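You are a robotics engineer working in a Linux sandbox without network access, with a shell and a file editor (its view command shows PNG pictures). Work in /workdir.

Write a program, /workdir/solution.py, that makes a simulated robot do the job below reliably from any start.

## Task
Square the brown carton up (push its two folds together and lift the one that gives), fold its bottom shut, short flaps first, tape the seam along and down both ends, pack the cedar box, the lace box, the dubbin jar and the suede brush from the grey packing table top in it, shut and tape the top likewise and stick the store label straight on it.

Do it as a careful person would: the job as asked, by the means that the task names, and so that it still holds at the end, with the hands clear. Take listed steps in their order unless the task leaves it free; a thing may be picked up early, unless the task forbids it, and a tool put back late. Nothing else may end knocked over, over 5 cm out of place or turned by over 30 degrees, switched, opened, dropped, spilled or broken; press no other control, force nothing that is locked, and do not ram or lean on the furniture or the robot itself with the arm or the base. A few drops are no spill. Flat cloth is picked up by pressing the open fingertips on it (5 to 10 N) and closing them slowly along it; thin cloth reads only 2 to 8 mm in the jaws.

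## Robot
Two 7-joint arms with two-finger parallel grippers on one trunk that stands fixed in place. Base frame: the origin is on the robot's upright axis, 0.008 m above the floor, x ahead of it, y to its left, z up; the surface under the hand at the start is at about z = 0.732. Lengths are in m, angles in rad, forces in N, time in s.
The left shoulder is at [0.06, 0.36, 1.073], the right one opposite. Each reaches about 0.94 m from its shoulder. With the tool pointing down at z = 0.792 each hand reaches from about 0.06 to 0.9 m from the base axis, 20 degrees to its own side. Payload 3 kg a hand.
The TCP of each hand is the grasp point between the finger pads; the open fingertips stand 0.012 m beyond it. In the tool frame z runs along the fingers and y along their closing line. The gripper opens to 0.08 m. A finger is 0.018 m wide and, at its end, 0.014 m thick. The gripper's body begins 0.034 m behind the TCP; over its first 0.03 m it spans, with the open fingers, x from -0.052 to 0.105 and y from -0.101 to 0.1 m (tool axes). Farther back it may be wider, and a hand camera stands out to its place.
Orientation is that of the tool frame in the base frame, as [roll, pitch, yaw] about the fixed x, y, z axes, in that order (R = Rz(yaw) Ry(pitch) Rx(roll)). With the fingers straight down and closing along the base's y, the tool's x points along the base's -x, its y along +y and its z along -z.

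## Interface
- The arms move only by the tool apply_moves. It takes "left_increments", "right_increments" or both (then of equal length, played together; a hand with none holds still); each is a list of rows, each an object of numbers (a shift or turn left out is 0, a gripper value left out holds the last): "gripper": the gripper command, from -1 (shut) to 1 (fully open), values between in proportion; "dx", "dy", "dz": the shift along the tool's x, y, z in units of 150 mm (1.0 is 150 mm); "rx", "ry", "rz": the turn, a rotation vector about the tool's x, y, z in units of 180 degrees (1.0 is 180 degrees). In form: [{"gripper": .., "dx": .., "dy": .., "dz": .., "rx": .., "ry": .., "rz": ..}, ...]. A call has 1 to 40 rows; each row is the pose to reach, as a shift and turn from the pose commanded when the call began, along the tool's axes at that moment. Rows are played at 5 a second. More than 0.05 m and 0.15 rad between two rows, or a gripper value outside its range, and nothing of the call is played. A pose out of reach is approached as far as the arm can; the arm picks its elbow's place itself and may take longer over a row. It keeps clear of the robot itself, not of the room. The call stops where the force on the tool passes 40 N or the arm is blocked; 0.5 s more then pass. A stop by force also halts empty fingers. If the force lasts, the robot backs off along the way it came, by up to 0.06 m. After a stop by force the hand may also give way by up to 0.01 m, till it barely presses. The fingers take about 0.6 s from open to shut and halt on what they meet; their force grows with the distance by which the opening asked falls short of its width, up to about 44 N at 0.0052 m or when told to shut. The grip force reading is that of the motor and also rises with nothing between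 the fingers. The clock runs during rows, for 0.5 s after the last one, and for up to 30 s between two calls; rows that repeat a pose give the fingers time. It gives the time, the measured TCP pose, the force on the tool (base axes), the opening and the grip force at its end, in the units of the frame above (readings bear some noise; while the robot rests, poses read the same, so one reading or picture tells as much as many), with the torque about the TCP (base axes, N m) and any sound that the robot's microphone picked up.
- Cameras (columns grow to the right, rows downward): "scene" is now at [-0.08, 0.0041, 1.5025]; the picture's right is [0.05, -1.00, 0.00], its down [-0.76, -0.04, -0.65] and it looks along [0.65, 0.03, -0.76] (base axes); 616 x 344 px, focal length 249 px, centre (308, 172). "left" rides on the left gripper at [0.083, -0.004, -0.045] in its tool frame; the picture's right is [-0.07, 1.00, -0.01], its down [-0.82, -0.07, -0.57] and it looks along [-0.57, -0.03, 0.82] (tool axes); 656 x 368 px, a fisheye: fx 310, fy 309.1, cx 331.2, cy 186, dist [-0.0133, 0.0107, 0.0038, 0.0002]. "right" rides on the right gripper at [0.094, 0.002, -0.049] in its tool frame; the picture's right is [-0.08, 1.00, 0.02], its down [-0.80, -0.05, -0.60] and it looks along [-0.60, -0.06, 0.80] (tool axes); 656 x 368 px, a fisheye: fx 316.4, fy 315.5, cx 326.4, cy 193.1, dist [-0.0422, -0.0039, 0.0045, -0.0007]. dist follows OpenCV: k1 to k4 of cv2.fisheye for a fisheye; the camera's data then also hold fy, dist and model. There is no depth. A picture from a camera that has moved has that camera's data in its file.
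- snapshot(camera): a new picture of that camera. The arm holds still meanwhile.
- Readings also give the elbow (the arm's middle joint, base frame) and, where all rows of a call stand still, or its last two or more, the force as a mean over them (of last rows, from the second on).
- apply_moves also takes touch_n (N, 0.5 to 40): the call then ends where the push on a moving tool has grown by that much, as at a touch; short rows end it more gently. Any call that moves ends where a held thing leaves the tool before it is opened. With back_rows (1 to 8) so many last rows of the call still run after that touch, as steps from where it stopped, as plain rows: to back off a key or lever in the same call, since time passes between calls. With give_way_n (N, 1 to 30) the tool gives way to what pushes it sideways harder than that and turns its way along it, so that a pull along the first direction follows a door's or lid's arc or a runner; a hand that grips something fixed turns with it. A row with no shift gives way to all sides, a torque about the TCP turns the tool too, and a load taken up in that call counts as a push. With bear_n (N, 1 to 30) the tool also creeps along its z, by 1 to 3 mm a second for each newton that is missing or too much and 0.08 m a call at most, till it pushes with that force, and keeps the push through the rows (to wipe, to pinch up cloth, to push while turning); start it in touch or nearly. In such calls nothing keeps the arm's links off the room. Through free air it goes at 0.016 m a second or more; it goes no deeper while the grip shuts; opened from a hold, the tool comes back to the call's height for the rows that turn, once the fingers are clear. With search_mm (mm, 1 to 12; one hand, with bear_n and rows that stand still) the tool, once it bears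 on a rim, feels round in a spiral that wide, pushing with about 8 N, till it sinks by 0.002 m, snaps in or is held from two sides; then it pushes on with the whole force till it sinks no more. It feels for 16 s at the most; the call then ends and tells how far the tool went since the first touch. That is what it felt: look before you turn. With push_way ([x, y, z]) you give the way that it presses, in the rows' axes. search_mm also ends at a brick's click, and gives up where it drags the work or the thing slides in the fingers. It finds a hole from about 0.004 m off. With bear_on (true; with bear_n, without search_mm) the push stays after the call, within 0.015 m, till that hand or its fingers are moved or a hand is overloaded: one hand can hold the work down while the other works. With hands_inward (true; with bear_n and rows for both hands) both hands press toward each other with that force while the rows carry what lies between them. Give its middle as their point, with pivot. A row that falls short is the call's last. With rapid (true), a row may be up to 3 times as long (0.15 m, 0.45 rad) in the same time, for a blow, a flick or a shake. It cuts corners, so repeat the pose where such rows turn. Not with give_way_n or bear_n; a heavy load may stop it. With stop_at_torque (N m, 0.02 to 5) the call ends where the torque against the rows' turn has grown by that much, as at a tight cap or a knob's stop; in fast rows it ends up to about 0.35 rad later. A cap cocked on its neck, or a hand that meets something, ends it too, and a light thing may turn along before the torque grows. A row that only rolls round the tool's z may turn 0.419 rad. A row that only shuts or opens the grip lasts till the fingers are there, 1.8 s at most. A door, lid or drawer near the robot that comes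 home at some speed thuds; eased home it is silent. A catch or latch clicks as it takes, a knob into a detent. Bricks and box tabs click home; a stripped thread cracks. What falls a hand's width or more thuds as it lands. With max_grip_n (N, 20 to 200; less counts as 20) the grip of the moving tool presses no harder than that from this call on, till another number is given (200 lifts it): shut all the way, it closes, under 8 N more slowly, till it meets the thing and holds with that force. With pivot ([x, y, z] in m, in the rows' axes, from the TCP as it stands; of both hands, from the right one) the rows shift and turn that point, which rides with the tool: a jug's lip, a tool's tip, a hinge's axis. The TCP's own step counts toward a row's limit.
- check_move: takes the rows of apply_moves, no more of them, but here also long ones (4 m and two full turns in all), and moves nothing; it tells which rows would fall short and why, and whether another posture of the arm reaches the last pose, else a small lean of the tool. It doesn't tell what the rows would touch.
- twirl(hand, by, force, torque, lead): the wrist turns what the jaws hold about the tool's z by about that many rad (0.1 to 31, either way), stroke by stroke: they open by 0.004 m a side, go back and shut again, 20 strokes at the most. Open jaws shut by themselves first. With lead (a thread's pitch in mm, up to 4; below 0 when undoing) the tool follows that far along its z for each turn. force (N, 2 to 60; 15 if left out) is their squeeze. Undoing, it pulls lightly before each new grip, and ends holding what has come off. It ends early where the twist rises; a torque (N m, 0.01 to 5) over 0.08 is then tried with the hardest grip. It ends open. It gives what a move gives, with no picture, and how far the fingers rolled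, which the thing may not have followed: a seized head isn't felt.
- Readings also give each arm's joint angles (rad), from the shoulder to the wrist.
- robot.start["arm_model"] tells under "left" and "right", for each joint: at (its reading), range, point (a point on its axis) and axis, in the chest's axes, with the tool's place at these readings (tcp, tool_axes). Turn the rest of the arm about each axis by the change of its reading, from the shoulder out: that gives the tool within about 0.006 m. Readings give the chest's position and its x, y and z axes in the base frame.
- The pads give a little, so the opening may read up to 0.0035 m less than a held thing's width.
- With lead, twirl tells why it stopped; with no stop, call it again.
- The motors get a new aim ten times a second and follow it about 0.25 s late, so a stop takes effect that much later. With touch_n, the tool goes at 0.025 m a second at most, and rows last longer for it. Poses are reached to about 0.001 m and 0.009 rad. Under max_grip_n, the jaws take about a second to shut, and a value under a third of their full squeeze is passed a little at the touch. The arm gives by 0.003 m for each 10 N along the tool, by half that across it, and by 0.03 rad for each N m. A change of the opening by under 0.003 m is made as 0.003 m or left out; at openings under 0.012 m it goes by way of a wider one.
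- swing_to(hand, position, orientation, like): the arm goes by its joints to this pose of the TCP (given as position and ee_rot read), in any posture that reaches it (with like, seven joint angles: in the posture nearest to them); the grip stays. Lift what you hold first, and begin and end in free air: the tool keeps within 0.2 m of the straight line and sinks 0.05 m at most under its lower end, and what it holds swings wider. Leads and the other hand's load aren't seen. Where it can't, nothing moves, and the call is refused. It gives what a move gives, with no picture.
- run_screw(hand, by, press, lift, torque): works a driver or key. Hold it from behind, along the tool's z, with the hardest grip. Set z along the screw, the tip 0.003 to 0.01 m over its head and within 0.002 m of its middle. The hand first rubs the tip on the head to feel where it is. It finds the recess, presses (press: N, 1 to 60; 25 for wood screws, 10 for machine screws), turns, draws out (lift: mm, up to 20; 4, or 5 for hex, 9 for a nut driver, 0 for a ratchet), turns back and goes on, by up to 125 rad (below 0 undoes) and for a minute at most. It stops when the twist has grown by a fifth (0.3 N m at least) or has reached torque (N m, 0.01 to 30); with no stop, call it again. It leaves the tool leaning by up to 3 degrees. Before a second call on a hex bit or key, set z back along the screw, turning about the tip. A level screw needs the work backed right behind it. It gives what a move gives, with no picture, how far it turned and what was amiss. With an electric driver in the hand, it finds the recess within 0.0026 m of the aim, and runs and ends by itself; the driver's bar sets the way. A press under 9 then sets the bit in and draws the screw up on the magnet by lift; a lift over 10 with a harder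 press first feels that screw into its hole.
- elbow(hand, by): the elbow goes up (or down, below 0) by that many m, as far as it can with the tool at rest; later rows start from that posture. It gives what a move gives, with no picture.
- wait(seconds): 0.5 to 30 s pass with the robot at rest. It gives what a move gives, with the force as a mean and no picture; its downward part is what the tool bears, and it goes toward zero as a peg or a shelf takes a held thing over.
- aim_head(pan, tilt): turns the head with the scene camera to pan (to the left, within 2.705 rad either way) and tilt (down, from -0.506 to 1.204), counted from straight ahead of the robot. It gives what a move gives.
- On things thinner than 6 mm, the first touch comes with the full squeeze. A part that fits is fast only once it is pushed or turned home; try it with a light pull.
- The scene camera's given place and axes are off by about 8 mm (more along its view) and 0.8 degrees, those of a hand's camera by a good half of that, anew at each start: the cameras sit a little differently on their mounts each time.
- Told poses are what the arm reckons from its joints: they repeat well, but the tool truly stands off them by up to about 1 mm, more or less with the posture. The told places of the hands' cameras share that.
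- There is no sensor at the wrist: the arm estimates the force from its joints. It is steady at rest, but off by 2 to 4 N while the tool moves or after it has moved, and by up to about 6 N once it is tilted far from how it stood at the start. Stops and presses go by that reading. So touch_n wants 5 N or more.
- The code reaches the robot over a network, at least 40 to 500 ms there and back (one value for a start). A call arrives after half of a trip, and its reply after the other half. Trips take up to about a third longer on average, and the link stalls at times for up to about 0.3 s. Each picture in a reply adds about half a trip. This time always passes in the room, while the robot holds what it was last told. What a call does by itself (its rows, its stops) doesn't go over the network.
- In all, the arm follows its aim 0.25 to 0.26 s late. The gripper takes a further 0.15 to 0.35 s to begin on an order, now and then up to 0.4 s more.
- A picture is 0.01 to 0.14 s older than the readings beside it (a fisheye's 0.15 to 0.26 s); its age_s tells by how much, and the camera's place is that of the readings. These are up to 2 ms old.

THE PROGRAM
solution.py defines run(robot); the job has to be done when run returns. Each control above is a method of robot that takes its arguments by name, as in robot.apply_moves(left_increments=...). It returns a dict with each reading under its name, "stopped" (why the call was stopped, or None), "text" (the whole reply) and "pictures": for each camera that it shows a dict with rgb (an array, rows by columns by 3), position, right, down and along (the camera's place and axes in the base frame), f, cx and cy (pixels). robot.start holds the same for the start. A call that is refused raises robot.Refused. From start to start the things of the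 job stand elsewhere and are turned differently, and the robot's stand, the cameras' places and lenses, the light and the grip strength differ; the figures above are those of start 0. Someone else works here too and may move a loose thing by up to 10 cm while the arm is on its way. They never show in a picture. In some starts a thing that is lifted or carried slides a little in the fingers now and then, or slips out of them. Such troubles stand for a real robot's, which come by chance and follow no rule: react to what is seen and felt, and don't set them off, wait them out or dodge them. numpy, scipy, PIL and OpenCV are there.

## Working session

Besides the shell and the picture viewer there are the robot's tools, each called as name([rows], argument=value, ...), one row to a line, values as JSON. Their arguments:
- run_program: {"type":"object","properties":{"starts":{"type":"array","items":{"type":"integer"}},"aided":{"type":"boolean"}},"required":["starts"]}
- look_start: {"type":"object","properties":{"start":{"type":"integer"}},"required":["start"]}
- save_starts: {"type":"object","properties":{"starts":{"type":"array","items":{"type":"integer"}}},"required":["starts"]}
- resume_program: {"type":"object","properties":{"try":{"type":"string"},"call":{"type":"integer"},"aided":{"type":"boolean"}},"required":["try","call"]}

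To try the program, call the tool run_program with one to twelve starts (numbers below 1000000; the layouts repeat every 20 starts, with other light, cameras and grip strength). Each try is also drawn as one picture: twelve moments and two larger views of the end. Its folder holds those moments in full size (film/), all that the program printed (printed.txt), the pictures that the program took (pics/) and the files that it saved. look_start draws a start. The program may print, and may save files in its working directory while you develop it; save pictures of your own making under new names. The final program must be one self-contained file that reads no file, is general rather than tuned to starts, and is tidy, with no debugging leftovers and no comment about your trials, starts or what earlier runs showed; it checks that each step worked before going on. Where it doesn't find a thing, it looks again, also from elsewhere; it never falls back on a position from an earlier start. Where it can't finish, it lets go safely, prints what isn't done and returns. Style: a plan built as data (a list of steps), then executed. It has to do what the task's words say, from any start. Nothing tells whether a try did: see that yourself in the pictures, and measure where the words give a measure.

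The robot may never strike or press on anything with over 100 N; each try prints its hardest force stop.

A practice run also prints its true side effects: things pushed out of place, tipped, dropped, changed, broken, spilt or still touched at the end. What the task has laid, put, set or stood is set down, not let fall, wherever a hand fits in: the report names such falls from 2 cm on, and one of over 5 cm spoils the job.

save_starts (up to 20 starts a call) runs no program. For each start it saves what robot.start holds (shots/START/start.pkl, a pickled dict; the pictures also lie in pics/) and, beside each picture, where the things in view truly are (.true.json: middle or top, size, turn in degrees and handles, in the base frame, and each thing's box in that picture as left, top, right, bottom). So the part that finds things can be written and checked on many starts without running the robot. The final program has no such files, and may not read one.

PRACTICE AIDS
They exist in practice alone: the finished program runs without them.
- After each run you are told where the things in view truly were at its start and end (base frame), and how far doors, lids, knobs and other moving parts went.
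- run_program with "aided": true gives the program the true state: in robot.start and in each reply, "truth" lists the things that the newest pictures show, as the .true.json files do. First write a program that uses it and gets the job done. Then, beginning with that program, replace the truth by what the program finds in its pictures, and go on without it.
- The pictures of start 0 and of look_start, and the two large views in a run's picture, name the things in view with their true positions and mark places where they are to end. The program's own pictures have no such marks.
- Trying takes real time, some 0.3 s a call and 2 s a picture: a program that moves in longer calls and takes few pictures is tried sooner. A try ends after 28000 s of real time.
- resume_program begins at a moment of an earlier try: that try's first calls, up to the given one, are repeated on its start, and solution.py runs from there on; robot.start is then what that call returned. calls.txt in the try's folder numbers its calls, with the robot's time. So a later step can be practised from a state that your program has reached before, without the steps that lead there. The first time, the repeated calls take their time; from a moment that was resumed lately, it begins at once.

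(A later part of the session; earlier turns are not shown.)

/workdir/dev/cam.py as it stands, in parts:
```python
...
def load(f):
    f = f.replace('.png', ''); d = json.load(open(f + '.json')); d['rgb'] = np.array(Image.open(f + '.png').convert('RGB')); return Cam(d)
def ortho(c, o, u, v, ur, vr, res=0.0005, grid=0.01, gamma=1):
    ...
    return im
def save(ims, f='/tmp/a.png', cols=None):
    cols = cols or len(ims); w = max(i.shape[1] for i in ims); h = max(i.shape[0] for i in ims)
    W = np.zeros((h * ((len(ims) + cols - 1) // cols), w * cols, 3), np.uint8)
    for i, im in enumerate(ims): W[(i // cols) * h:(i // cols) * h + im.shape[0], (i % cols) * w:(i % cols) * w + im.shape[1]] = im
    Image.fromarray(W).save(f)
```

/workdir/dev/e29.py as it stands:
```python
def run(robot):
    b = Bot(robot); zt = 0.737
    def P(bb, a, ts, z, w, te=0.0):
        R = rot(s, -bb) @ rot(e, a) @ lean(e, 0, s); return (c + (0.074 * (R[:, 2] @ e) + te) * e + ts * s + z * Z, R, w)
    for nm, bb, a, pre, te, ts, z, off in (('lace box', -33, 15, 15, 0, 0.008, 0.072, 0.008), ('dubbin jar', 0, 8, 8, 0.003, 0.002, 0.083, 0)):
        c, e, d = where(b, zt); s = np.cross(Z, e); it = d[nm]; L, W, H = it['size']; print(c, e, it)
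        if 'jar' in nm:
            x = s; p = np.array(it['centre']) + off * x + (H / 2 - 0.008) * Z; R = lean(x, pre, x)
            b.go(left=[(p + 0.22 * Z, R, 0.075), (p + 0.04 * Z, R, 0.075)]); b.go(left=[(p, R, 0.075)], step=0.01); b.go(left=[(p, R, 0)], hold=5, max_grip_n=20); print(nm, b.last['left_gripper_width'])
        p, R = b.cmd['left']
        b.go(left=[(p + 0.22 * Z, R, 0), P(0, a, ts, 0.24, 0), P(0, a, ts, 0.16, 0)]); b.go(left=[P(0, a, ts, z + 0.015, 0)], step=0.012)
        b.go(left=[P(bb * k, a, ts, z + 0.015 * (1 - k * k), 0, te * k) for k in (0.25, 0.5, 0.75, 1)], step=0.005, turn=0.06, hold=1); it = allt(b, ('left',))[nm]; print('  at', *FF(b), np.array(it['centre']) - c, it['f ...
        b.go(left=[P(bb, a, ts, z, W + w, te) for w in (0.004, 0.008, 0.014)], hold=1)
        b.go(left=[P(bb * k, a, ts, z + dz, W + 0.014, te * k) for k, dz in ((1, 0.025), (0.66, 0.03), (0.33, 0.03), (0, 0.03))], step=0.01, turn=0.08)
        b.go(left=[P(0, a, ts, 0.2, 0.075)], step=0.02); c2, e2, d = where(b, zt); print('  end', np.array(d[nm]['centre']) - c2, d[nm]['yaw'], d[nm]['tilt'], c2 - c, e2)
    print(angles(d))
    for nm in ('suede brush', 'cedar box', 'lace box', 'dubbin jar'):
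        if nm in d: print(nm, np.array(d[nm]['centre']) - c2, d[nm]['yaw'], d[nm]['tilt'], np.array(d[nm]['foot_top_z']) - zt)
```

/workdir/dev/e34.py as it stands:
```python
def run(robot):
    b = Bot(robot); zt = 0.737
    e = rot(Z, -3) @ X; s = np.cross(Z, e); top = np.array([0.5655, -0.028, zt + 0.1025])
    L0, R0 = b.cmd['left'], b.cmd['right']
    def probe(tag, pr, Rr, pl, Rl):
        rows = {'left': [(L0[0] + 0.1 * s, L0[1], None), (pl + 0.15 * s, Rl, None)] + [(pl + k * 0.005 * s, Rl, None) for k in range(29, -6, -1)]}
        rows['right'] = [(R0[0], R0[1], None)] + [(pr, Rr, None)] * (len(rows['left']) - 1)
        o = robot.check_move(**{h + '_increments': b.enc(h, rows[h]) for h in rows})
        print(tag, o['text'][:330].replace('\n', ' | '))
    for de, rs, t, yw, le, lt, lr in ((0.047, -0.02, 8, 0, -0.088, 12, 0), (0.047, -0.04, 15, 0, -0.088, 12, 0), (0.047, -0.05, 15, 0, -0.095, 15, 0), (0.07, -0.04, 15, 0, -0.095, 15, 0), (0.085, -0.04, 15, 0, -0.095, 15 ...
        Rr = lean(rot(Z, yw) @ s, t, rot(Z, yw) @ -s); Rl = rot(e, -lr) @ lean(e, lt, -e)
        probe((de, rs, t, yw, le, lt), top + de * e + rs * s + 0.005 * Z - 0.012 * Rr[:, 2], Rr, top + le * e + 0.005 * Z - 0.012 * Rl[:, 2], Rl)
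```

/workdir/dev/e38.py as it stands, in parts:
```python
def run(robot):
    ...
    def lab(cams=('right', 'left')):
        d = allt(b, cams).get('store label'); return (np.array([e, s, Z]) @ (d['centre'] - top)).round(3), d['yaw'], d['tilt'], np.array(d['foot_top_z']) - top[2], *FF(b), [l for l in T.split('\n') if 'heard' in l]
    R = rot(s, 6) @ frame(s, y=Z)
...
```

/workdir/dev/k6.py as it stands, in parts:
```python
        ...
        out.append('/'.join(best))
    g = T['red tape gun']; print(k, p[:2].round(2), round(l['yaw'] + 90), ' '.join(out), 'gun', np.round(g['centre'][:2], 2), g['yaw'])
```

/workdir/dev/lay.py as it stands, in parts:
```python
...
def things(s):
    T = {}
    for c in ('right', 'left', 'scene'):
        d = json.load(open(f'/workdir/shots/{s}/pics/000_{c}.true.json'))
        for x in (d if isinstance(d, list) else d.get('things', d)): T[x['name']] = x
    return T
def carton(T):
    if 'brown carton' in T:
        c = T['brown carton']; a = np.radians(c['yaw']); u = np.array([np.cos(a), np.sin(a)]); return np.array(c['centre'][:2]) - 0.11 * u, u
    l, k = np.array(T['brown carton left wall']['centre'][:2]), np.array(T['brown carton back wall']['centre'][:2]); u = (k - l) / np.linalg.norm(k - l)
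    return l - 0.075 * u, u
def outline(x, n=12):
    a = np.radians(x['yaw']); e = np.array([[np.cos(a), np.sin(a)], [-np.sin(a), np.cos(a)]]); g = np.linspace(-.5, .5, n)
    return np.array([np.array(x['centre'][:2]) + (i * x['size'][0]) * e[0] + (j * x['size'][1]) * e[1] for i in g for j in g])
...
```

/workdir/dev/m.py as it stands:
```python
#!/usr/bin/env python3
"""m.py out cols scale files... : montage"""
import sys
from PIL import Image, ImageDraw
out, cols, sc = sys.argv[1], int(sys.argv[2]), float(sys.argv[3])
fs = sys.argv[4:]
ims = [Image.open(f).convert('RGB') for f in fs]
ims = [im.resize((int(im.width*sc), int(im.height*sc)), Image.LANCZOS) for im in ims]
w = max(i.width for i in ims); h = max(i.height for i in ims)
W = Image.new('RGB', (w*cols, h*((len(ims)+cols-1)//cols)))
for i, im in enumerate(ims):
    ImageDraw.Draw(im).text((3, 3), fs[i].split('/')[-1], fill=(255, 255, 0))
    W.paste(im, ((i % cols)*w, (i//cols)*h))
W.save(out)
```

View /workdir/start0/pics/000_scene.png

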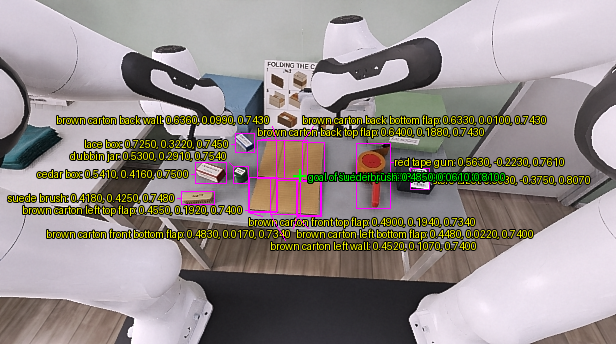

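```bash
cd /workdir/dev; cat > /tmp/v.py <<'E'
import sys; sys.path.insert(0,'/workdir/dev')
from cam import *; from lay import *
ims=[]
for k in range(20):
    T=things(k); c=load(f'/workdir/shots/{k}/pics/000_scene.png')
    zt=min(v['foot_top_z'][0] for n,v in T.items() if 'foot_top_z' in v and ('box' in n or 'jar' in n or 'gun' in n))
    res=0.003
    im=ortho(c,[0,0,zt],[0,-1,0],[1,0,0],(-0.75,0.75),(0.15,1.15),res=res,grid=0,gamma=0.75).copy()
    def px(p): return (int(round((-p[1]+0.75)/res)), int(round((1.15-p[0])/res)))
    A,u=carton(T); v=np.array([-u[1],u[0]])
    for x in np.arange(0.2,1.15,0.2): cv2.line(im,px((x,0.75)),px((x,0.7)),(255,255,0),1); cv2.putText(im,f'{x:.1f}',px((x,0.7)),0,0.35,(255,255,0))
    cv2.circle(im,px(A),3,(255,0,0),-1); cv2.drawMarker(im,px((0.56,0.0)),(0,255,255),cv2.MARKER_CROSS,10)
    for n in ('red tape gun', 'cedar box', 'lace box', 'dubbin jar', 'suede brush','store label'):
        if n in T:
            P=outline(T[n],2)[[0,1,3,2]]; cv2.polylines(im,[np.array([px(p) for p in P])],True,(0,255,0),1)
    cv2.putText(im,str(k),(230,20),0,0.7,(255,255,0),2)
    ims.append(im)
save(ims[:9],'/tmp/a.png',3); save(ims[9:],'/tmp/b.png',3)
print(list(things(14).keys()))
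E
python3 /tmp/v.py
```

```text
['brown carton', 'cedar box', 'brown carton inside', 'lace box', 'dubbin jar', 'suede brush', 'store label', 'brown carton back bottom flap', 'red tape gun', 'brown carton back wall', 'brown carton left bottom flap', 'brown carton left wall', 'brown carton front bottom flap', 'brown carton left top flap', 'brown carton back top flap', 'brown carton front top flap']
```

View /tmp/a.png

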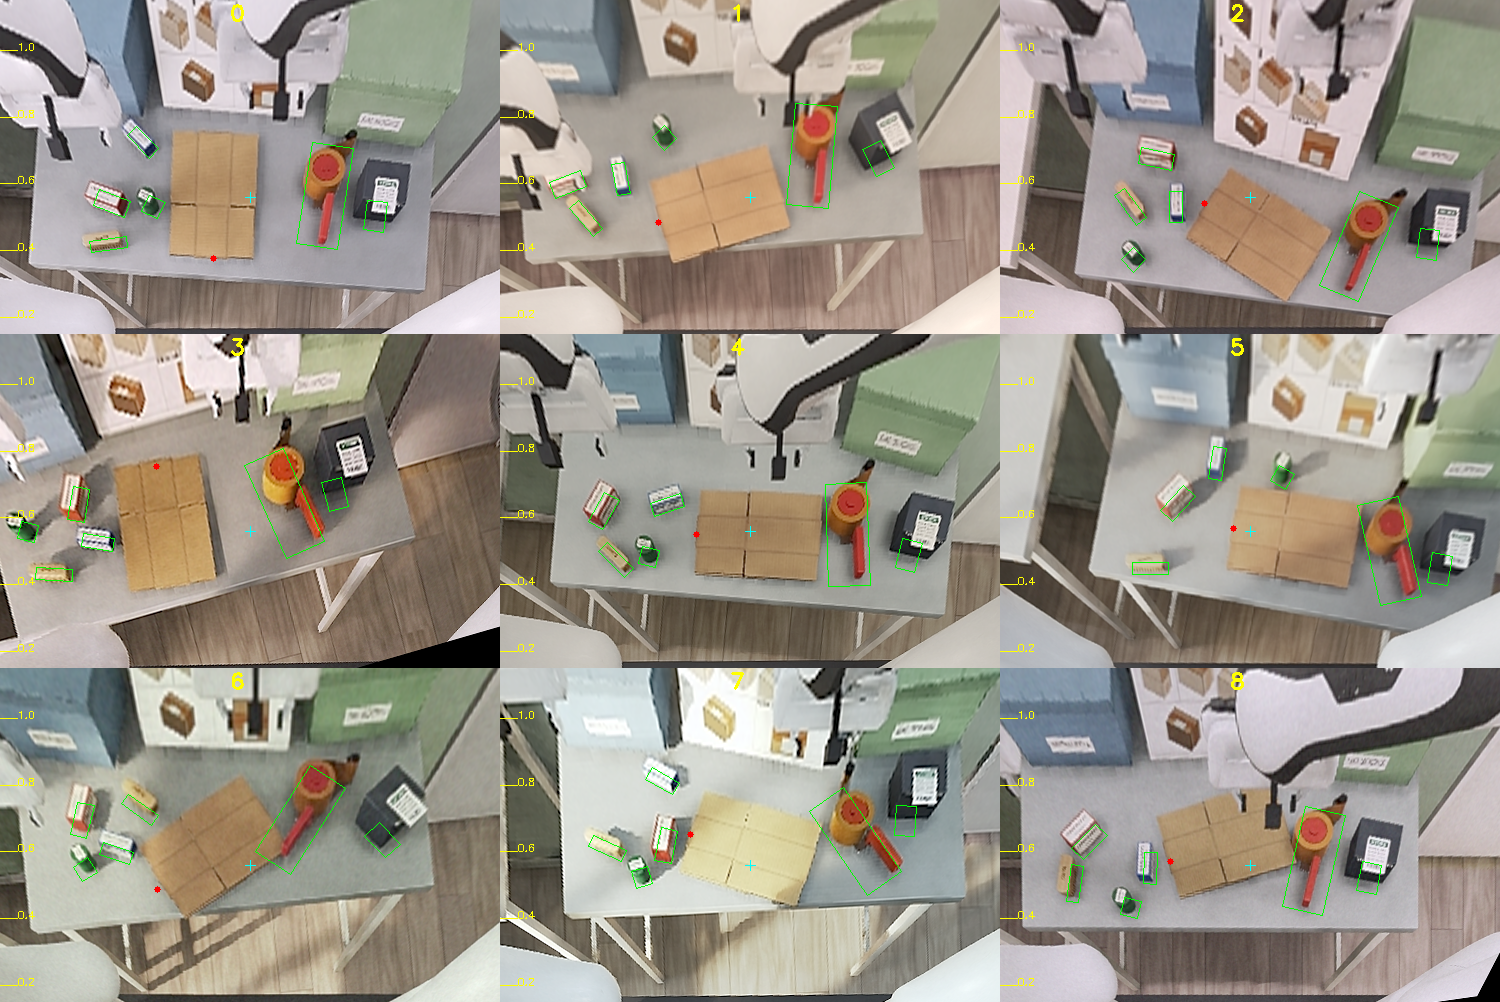

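View /tmp/b.png

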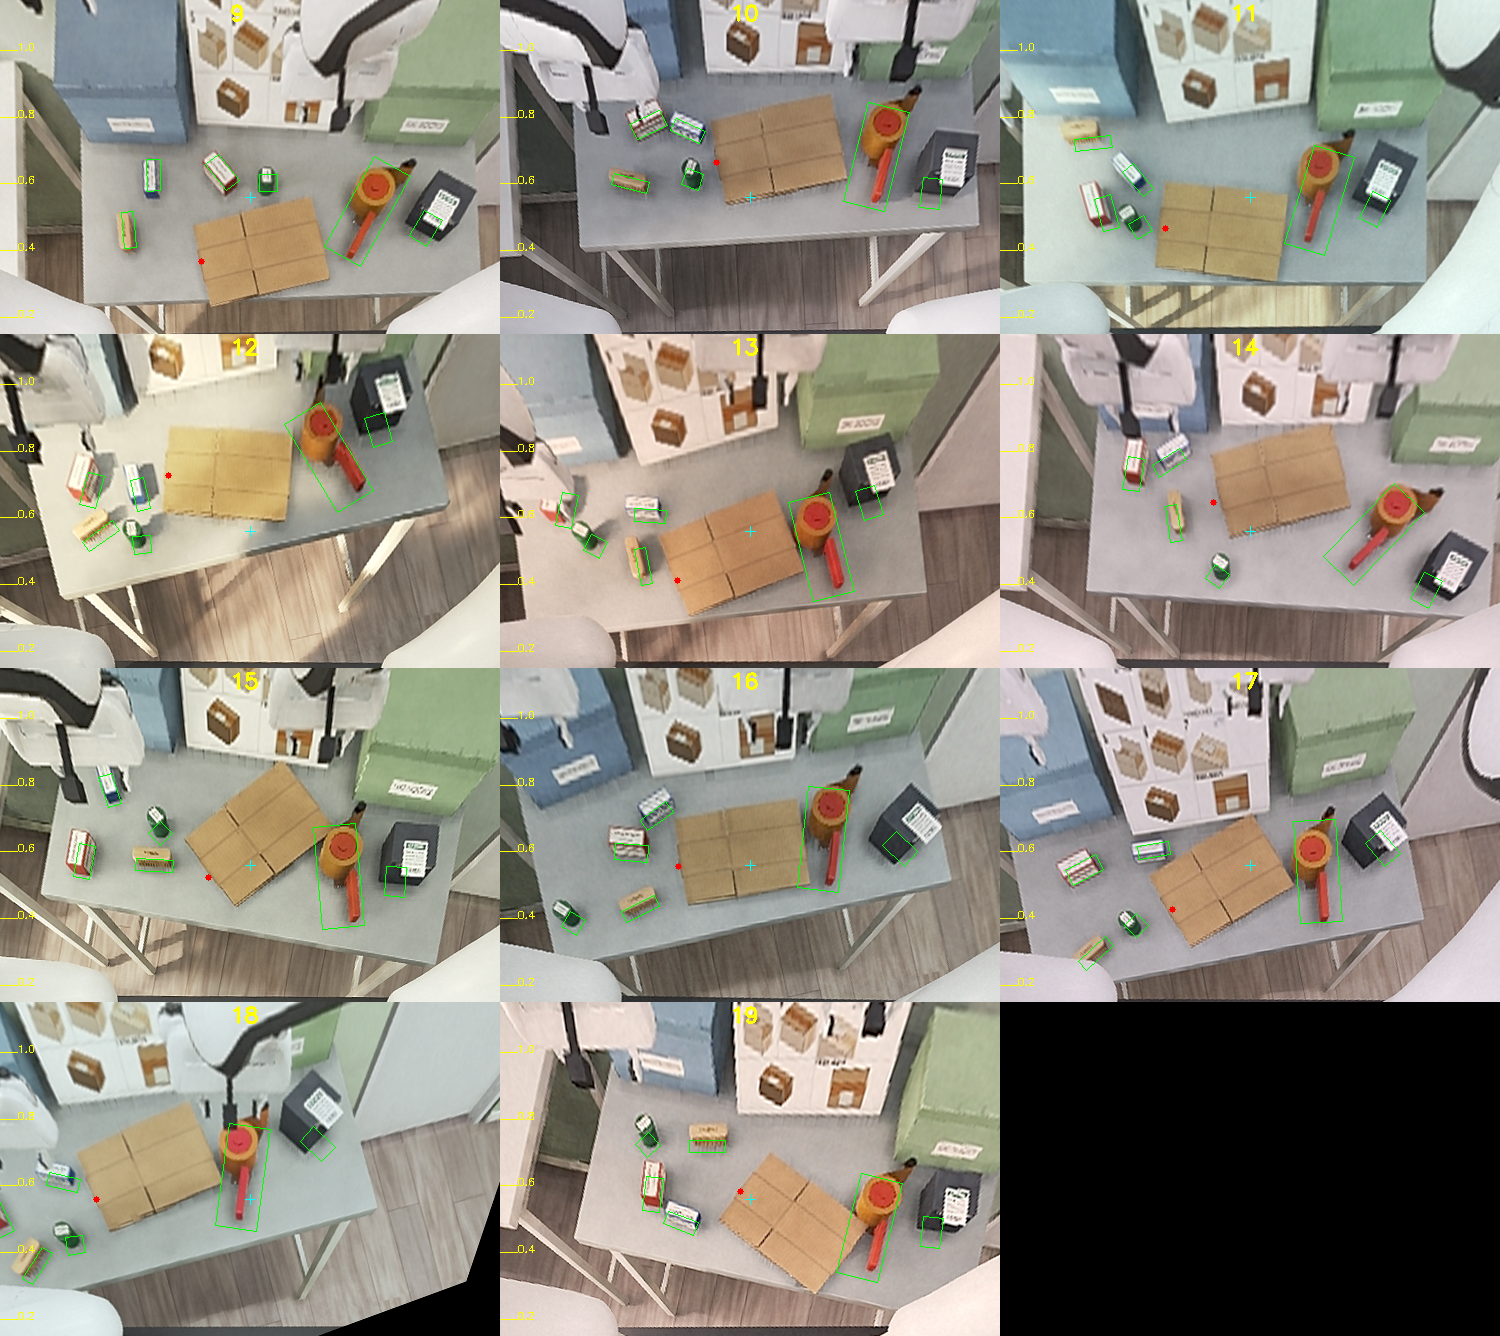

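```bash
cd /workdir/dev; python3 -c "
from lay import *
import pickle
for k in (4,):
    for n,v in things(k).items(): print({a:b for a,b in v.items() if a not in ('box',)})
S=pickle.load(open('/workdir/shots/4/start.pkl','rb')); print(S.keys()); print({k:v for k,v in S['pictures']['left'].items() if k!='rgb'}); print({k:v for k,v in S['pictures']['scene'].items() if k!='rgb'})
for k in range(20):
    S=pickle.load(open(f'/workdir/shots/{k}/start.pkl','rb')); print(k,S['left_position'],S['right_position'],S['left_ee_rot'],S['head pan, tilt'],S['pictures']['scene']['rgb'].shape,round(S['pictures']['scene']['f']), S['pictures']['left']['rgb'].shape)
"; ls /workdir/data /workdir/data/*; ls /workdir/runs | tail -3; ls /workdir/runs/064*
```

```text
{'name': 'brown carton', 'centre': [0.541, 0.052, 0.745], 'size': [0.22, 0.101, 0.004], 'yaw': -94.0, 'tilt': 0, 'foot_top_z': [0.744, 0.747]}
{'name': 'cedar box', 'centre': [0.621, 0.44, 0.762], 'size': [0.1, 0.05, 0.036], 'yaw': -30.0, 'tilt': 0, 'foot_top_z': [0.744, 0.78]}
{'name': 'brown carton inside', 'top': [0.496, 0.055, 0.822], 'size': [0.208, 0.138], 'yaw': -94.0}
{'name': 'lace box', 'centre': [0.639, 0.25, 0.757], 'size': [0.095, 0.04, 0.026], 'yaw': 108.0, 'tilt': 0, 'foot_top_z': [0.744, 0.77]}
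{'name': 'dubbin jar', 'centre': [0.483, 0.305, 0.766], 'size': [0.052, 0.052, 0.044], 'yaw': 76.0, 'tilt': 0, 'foot_top_z': [0.744, 0.788]}
{'name': 'suede brush', 'centre': [0.473, 0.403, 0.76], 'size': [0.11, 0.036, 0.032], 'yaw': 45.0, 'tilt': 0, 'foot_top_z': [0.744, 0.776]}
{'name': 'store label', 'centre': [0.487, -0.475, 0.819], 'size': [0.06, 0.09, 0.0], 'yaw': -104.0, 'tilt': 0, 'foot_top_z': [0.818, 0.82]}
{'name': 'brown carton back bottom flap', 'centre': [0.441, -0.091, 0.755], 'handles': [[0.408, -0.124, 0.755]], 'moves': 'turns', 'axis': [-0.08, -1.0, 0.0], 'pivot': [0.479, -0.094, 0.755], 'now': 0.0, 'shut_open': [90.0, 0.0]}
{'name': 'brown carton back wall', 'centre': [0.529, -0.098, 0.755], 'moves': 'turns', 'axis': [-1.0, 0.08, 0.0], 'pivot': [0.521, -0.207, 0.753], 'now': 178.0, 'shut_open': [90.0, 0.0]}
{'name': 'brown carton front bottom flap', 'centre': [0.452, 0.059, 0.745], 'handles': [[0.425, 0.097, 0.745]], 'moves': 'turns', 'axis': [0.08, 1.0, 0.0], 'pivot': [0.49, 0.056, 0.745], 'now': 0.0, 'shut_open': [90.0, 0.0]}
{'name': 'brown carton back top flap', 'centre': [0.618, -0.104, 0.755], 'handles': [[0.648, -0.107, 0.755]], 'moves': 'turns', 'axis': [0.08, 1.0, 0.0], 'pivot': [0.58, -0.101, 0.755], 'now': 0.0, 'shut_open': [90.0, 0.0]}
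{'name': 'brown carton left bottom flap', 'centre': [0.459, 0.093, 0.752], 'handles': [[0.427, 0.072, 0.753]], 'moves': 'turns', 'axis': [-0.08, -1.0, 0.03], 'pivot': [0.497, 0.091, 0.752], 'now': 0.0, 'shut_open': [90.0, 0.0]}
{'name': 'brown carton left wall', 'centre': [0.544, 0.087, 0.752], 'moves': 'turns', 'axis': [-1.0, 0.08, 0.0], 'pivot': [0.538, 0.012, 0.753], 'now': 2.0, 'shut_open': [90.0, 0.0]}
{'name': 'brown carton front top flap', 'centre': [0.629, 0.045, 0.745], 'handles': [[0.659, 0.043, 0.745]], 'moves': 'turns', 'axis': [-0.08, -1.0, 0.0], 'pivot': [0.591, 0.048, 0.745], 'now': 0.0, 'shut_open': [90.0, 0.0]}
{'name': 'brown carton left top flap', 'centre': [0.628, 0.08, 0.752], 'handles': [[0.658, 0.078, 0.752]], 'moves': 'turns', 'axis': [0.08, 1.0, -0.03], 'pivot': [0.59, 0.083, 0.752], 'now': 0.0, 'shut_open': [90.0, 0.0]}
{'name': 'red tape gun', 'centre': [0.549, -0.292, 0.773], 'size': [0.307, 0.125, 0.058], 'yaw': 2.0, 'tilt': 0, 'foot_top_z': [0.744, 0.802], 'handles': [[0.456, -0.313, 0.773]]}
dict_keys(['stopped', 'text', 'time_s', 'left_position', 'left_ee_rot', 'left_ft_force', 'left_moment', 'left_gripper_width', 'left_grasp_force', 'left_joint angles', 'left_elbow', 'right_position', 'right_ee_rot', 'right_ft_force', 'right_moment', 'right_gripper_width', 'right_grasp_force', 'right_joint angles', 'right_elbow', 'chest position', 'chest axes', 'head pan, tilt', 'pictures', 'arm_model'])
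{'position': array([0.4014, 0.3364, 1.0646]), 'right': array([0.0392, 0.9935, 0.1068]), 'down': array([ 0.8306, -0.0919,  0.5492]), 'along': array([ 0.5554,  0.0671, -0.8288]), 'f': 330.6, 'cx': 313.4, 'cy': 178.9, 'fy': 329.7, 'dist': array([-0.0647, -0.0086,  0.0065, -0.0013]), 'model': 'fisheye', 'age_s': 0.248}
{'position': array([-7.8200e-02,  1.2000e-03,  1.5051e+00]), 'right': array([ 0.0132, -0.9999,  0.    ]), 'down': array([-0.7432, -0.0098, -0.669 ]), 'along': array([ 0.669 ,  0.0089, -0.7432]), 'f': 249.6, 'cx': 308.0, 'cy': 172.0, 'age_s': 0.034}
0 [0.484, 0.3422, 0.9731] [0.4824, -0.0522, 1.0409] [-3.142, 0.0, -3.142] [0.049, 0.867] (344, 616, 3) 249 (368, 656, 3)
1 [0.3968, 0.4144, 0.9697] [0.5329, -0.0609, 0.9886] [3.142, 0.0, -3.142] [0.113, 0.819] (344, 616, 3) 252 (368, 656, 3)
2 [0.4994, 0.2829, 1.0347] [0.5548, -0.145, 1.013] [3.142, 0.0, -3.141] [-0.126, 0.909] (344, 616, 3) 207 (368, 656, 3)
3 [0.3836, 0.45, 1.0819] [0.5909, 0.0327, 0.9918] [3.142, 0.0, -3.141] [0.281, 0.742] (344, 616, 3) 216 (368, 656, 3)
4 [0.4913, 0.3375, 1.0176] [0.4827, -0.0499, 1.003] [-3.141, -0.001, -3.14] [0.014, 0.838] (344, 616, 3) 250 (368, 656, 3)
5 [0.6436, 0.1752, 1.0588] [0.5898, -0.3149, 0.9967] [-3.142, 0.0, -3.141] [-0.103, 0.843] (344, 616, 3) 212 (368, 656, 3)
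6 [0.4206, 0.4756, 1.0023] [0.5559, 0.0046, 1.0359] [3.141, 0.0, 3.141] [0.007, 0.852] (344, 616, 3) 215 (368, 656, 3)
7 [0.5415, 0.3888, 1.0624] [0.5666, -0.1389, 0.9999] [3.141, 0.0, -3.142] [0.056, 0.778] (344, 616, 3) 220 (368, 656, 3)
8 [0.4652, 0.4956, 1.0249] [0.4089, -0.0355, 1.0542] [3.14, 0.0, 3.142] [0.141, 0.843] (344, 616, 3) 286 (368, 656, 3)
9 [0.6256, 0.3116, 1.078] [0.5389, -0.1678, 0.9761] [3.141, 0.0, 3.142] [-0.068, 0.915] (344, 616, 3) 248 (368, 656, 3)
10 [0.5265, 0.2704, 0.9929] [0.4958, -0.2128, 1.0862] [3.142, -0.001, 3.141] [-0.108, 0.808] (344, 616, 3) 238 (368, 656, 3)
11 [0.4025, 0.4376, 1.0815] [0.6787, -0.0384, 1.0466] [-3.14, 0.002, -3.14] [-0.058, 0.902] (344, 616, 3) 251 (368, 656, 3)
12 [0.4351, 0.3203, 1.0678] [0.6631, -0.1459, 0.9952] [-3.142, 0.0, -3.142] [0.052, 0.785] (344, 616, 3) 223 (368, 656, 3)
13 [0.3944, 0.4235, 0.9837] [0.5302, -0.0168, 1.0557] [-3.141, 0.0, -3.142] [0.098, 0.888] (344, 616, 3) 235 (368, 656, 3)
14 [0.5309, 0.2072, 1.0076] [0.5549, -0.2107, 1.0205] [-3.142, 0.0, -3.141] [-0.152, 0.862] (344, 616, 3) 208 (368, 656, 3)
15 [0.4636, 0.2787, 1.0355] [0.5857, -0.1298, 0.9899] [-3.141, 0.0, -3.14] [-0.021, 0.826] (344, 616, 3) 264 (368, 656, 3)
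16 [0.5247, 0.3896, 1.0482] [0.53, -0.037, 1.055] [-3.141, 0.0, 3.141] [0.14, 0.827] (344, 616, 3) 212 (368, 656, 3)
17 [0.4946, 0.4211, 1.063] [0.6174, -0.013, 1.0434] [-3.141, -0.001, 3.141] [0.143, 0.908] (344, 616, 3) 220 (368, 656, 3)
18 [0.3712, 0.4285, 1.0328] [0.4832, 0.0423, 1.0172] [-3.14, -0.002, 3.141] [0.353, 0.815] (344, 616, 3) 262 (368, 656, 3)
19 [0.4905, 0.245, 1.0642] [0.5907, -0.1848, 1.0448] [-3.141, -0.002, -3.14] [-0.258, 0.927] (344, 616, 3) 214 (368, 656, 3)
/workdir/data:
060
061

/workdir/data/060:
401_scene.json
401_scene.png
405_left.json
405_left.png
406_scene.json
406_scene.png
408_left.json
408_left.png
410_left.json
410_left.png

/workdir/data/061:
416_left.json
416_left.png
417_scene.json
417_scene.png
420_right.json
420_right.png
422_right.json
422_right.png
062_start14
063_start14
064_start14
calls.txt
film
film.png
pics
printed.txt
solution.py
```

```bash
cd /workdir; python3 dev/m.py /tmp/a.png 3 1 shots/4/pics/000_left.png shots/4/pics/000_right.png shots/7/pics/000_left.png shots/12/pics/000_left.png shots/2/pics/000_left.png shots/5/pics/000_right.png data/060/408_left.png data/061/420_right.png data/061/417_scene.png
```

```text
(no output)
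```

View /tmp/a.png

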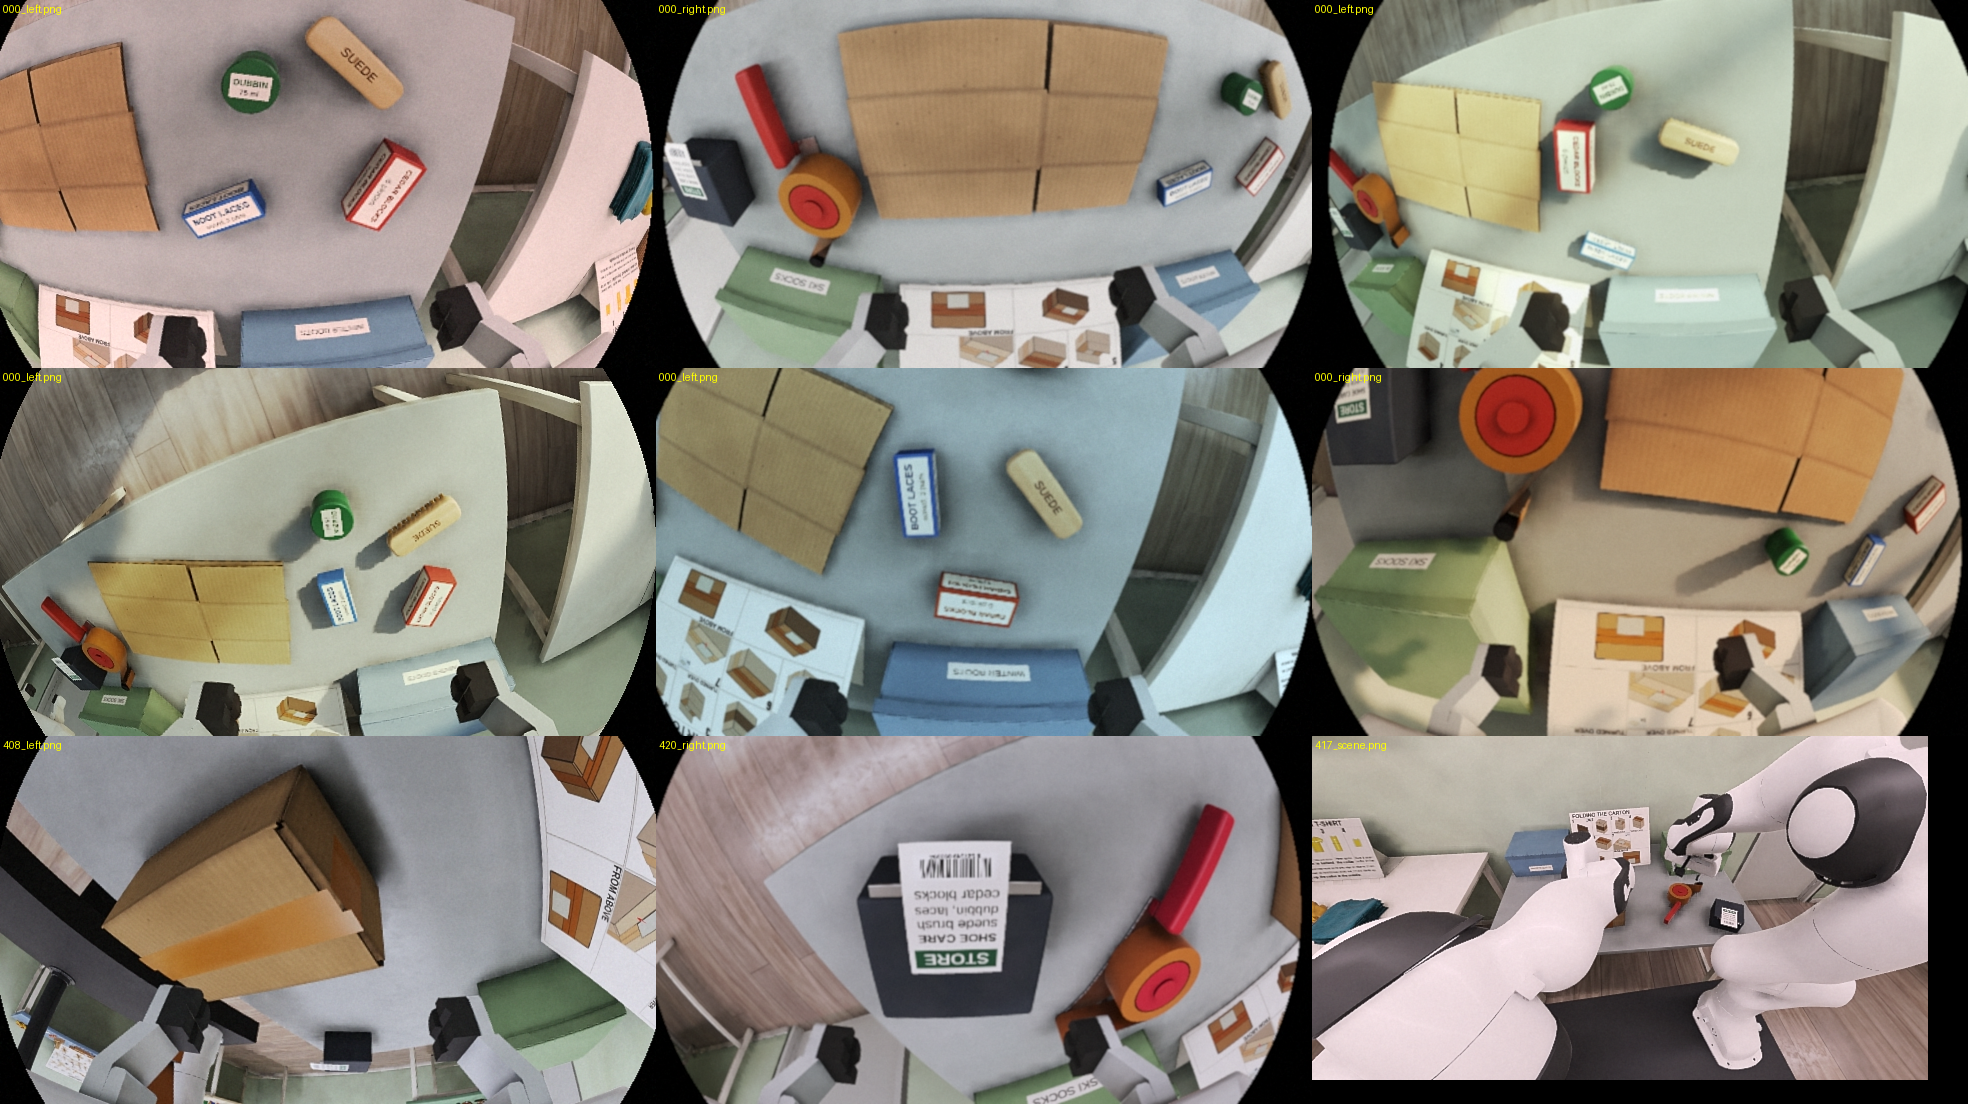

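```bash
cd /workdir; grep -h -o -E ".{0,80}(out of reach|would meet|falls? short|fell short|joint.{0,12}limit).{0,160}" runs/*/printed.txt | cut -c1-300 | sort | uniq | head -24; grep -h -E "stopped " runs/*/printed.txt | cut -c1-140 | sed 's/[0-9.]\+/N/g' | sort | uniq -c | sort -rn | head -12; grep -l check_move dev/*.py; cat dev/e34.py | grep -n check_move; head -c 1500 runs/064_start14/calls.txt | tail -c 600
```

```text
(0.047, -0.02, 8, 0, -0.088, 12) left hand would fall short: row 25, 26, 27, 28, 29, 30, 31, 32, 33, 34, 35, 36, 37 (row 25: the arm would meet the other arm; short by 0.004 m and 0.0 rad; no clear posture reaches the l
(0.047, -0.04, 15, 0, -0.088, 12) left hand would fall short: row 32, 33, 34, 35, 36, 37 (row 32: the arm would meet the other arm; short by 0.008 m and 0.0 rad; no clear posture reaches the last pose from here; it does 
(0.047, -0.05, 15, 0, -0.095, 15) left hand would fall short: row 37 (row 37: the arm would meet the other arm; short by 0.004 m and 0.0 rad; no clear posture reaches the last pose from here; it does with the tool turned
left hand out of reach, approached as far as the arm can: row 5 (row 5: the arm is stretched; short by 0.006 m and 0.0 rad)
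left hand would fall short: row 18, 19, 20, 21, 22, 23, 24, 25, 26, 27, 28, 29, 30, 31, 32, 33, 34 (row 18: the arm would meet the other arm; short by 0.01 m and 0.0 rad; no clear postur
left hand would fall short: row 26, 27, 28, 29, 30, 31, 32, 33, 34 (row 26: the arm would meet the other arm; short by 0.012 m and 0.0 rad; no clear posture reaches the last pose from he
t hand would fall short': 'row 5, 6, 7, 8, 9, 10, 11, 12, 13, 14, 15 (row 5: the arm is stretched; short by 0.006 m and 0.0 rad; no clear posture reaches the last pose from here)', 't
{'stopped': None, 'text': 'left hand would fall short: row 5, 6, 7, 8, 9, 10, 11, 12, 13, 14, 15 (row 5: the arm is stretched; short by 0.006 m and 0.0 rad; no clear posture reaches the last pose from here)', 'lef
     10   !! right stopped stopped in row N (right hand): the force on the tool passed its limit at N N (the readings are from after the stop); the
      6   !! right stopped  err [ N -N  N] N 
      5   !! left stopped stopped in row N (left hand): the force on the tool passed its limit at N N (the readings err [ N -N  N] N
      4   !! right stopped stopped in row N (left hand): the force on the tool passed its limit at N N (the readings err [N N N] N
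      4   !! left stopped stopped in row N (right hand): the force on the tool passed its limit at N N (the readings are from after the stop); the 
      3   !! right stopped stopped in row N (left hand): the force on the tool passed its limit at N N (the reading err [ N -N  N] 
      3   !! right stopped  err [-N  N  N] N 
      3   !! left stopped stopped in row N (left hand): the force on the tool passed its limit at N N (the reading err [ N -N  N] N
      3   !! left stopped  err [N N N] N 
      3   !! left stopped  err [-N  N  N] N 
      2   !! right stopped stopped in row N (left hand): the force on the tool passed its limit at N N (the readings err [ N -N  N] 
      2   !! left stopped stopped in row N (left hand): the held thing left the tool; the commanded pose is now the  err [ N  N -N] N
dev/e23.py
dev/e3.py
dev/e34.py
8:        o = robot.check_move(**{h + '_increments': b.enc(h, rows[h]) for h in rows})
ves
45 98.7 s snapshot
46 101.3 s apply_moves
47 101.3 s snapshot
48 103.8 s apply_moves
49 105.1 s apply_moves
50 105.2 s snapshot
51 108.0 s apply_moves
52 108.1 s snapshot
53 110.7 s apply_moves
54 112.0 s apply_moves
55 112.1 s snapshot
56 112.2 s snapshot
57 113.6 s apply_moves
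58 116.2 s apply_moves
59 116.2 s snapshot
60 118.2 s apply_moves
61 118.3 s snapshot
62 120.5 s apply_moves
63 120.6 s snapshot
64 122.6 s apply_moves
65 122.6 s snapshot
66 125.1 s apply_moves
67 125.1 s snapshot
68 127.3 s apply_moves
69 127.4 s snapshot
70 130.0 s apply_moves
71 130.1 s snapshot
72 132.5 s appl
```

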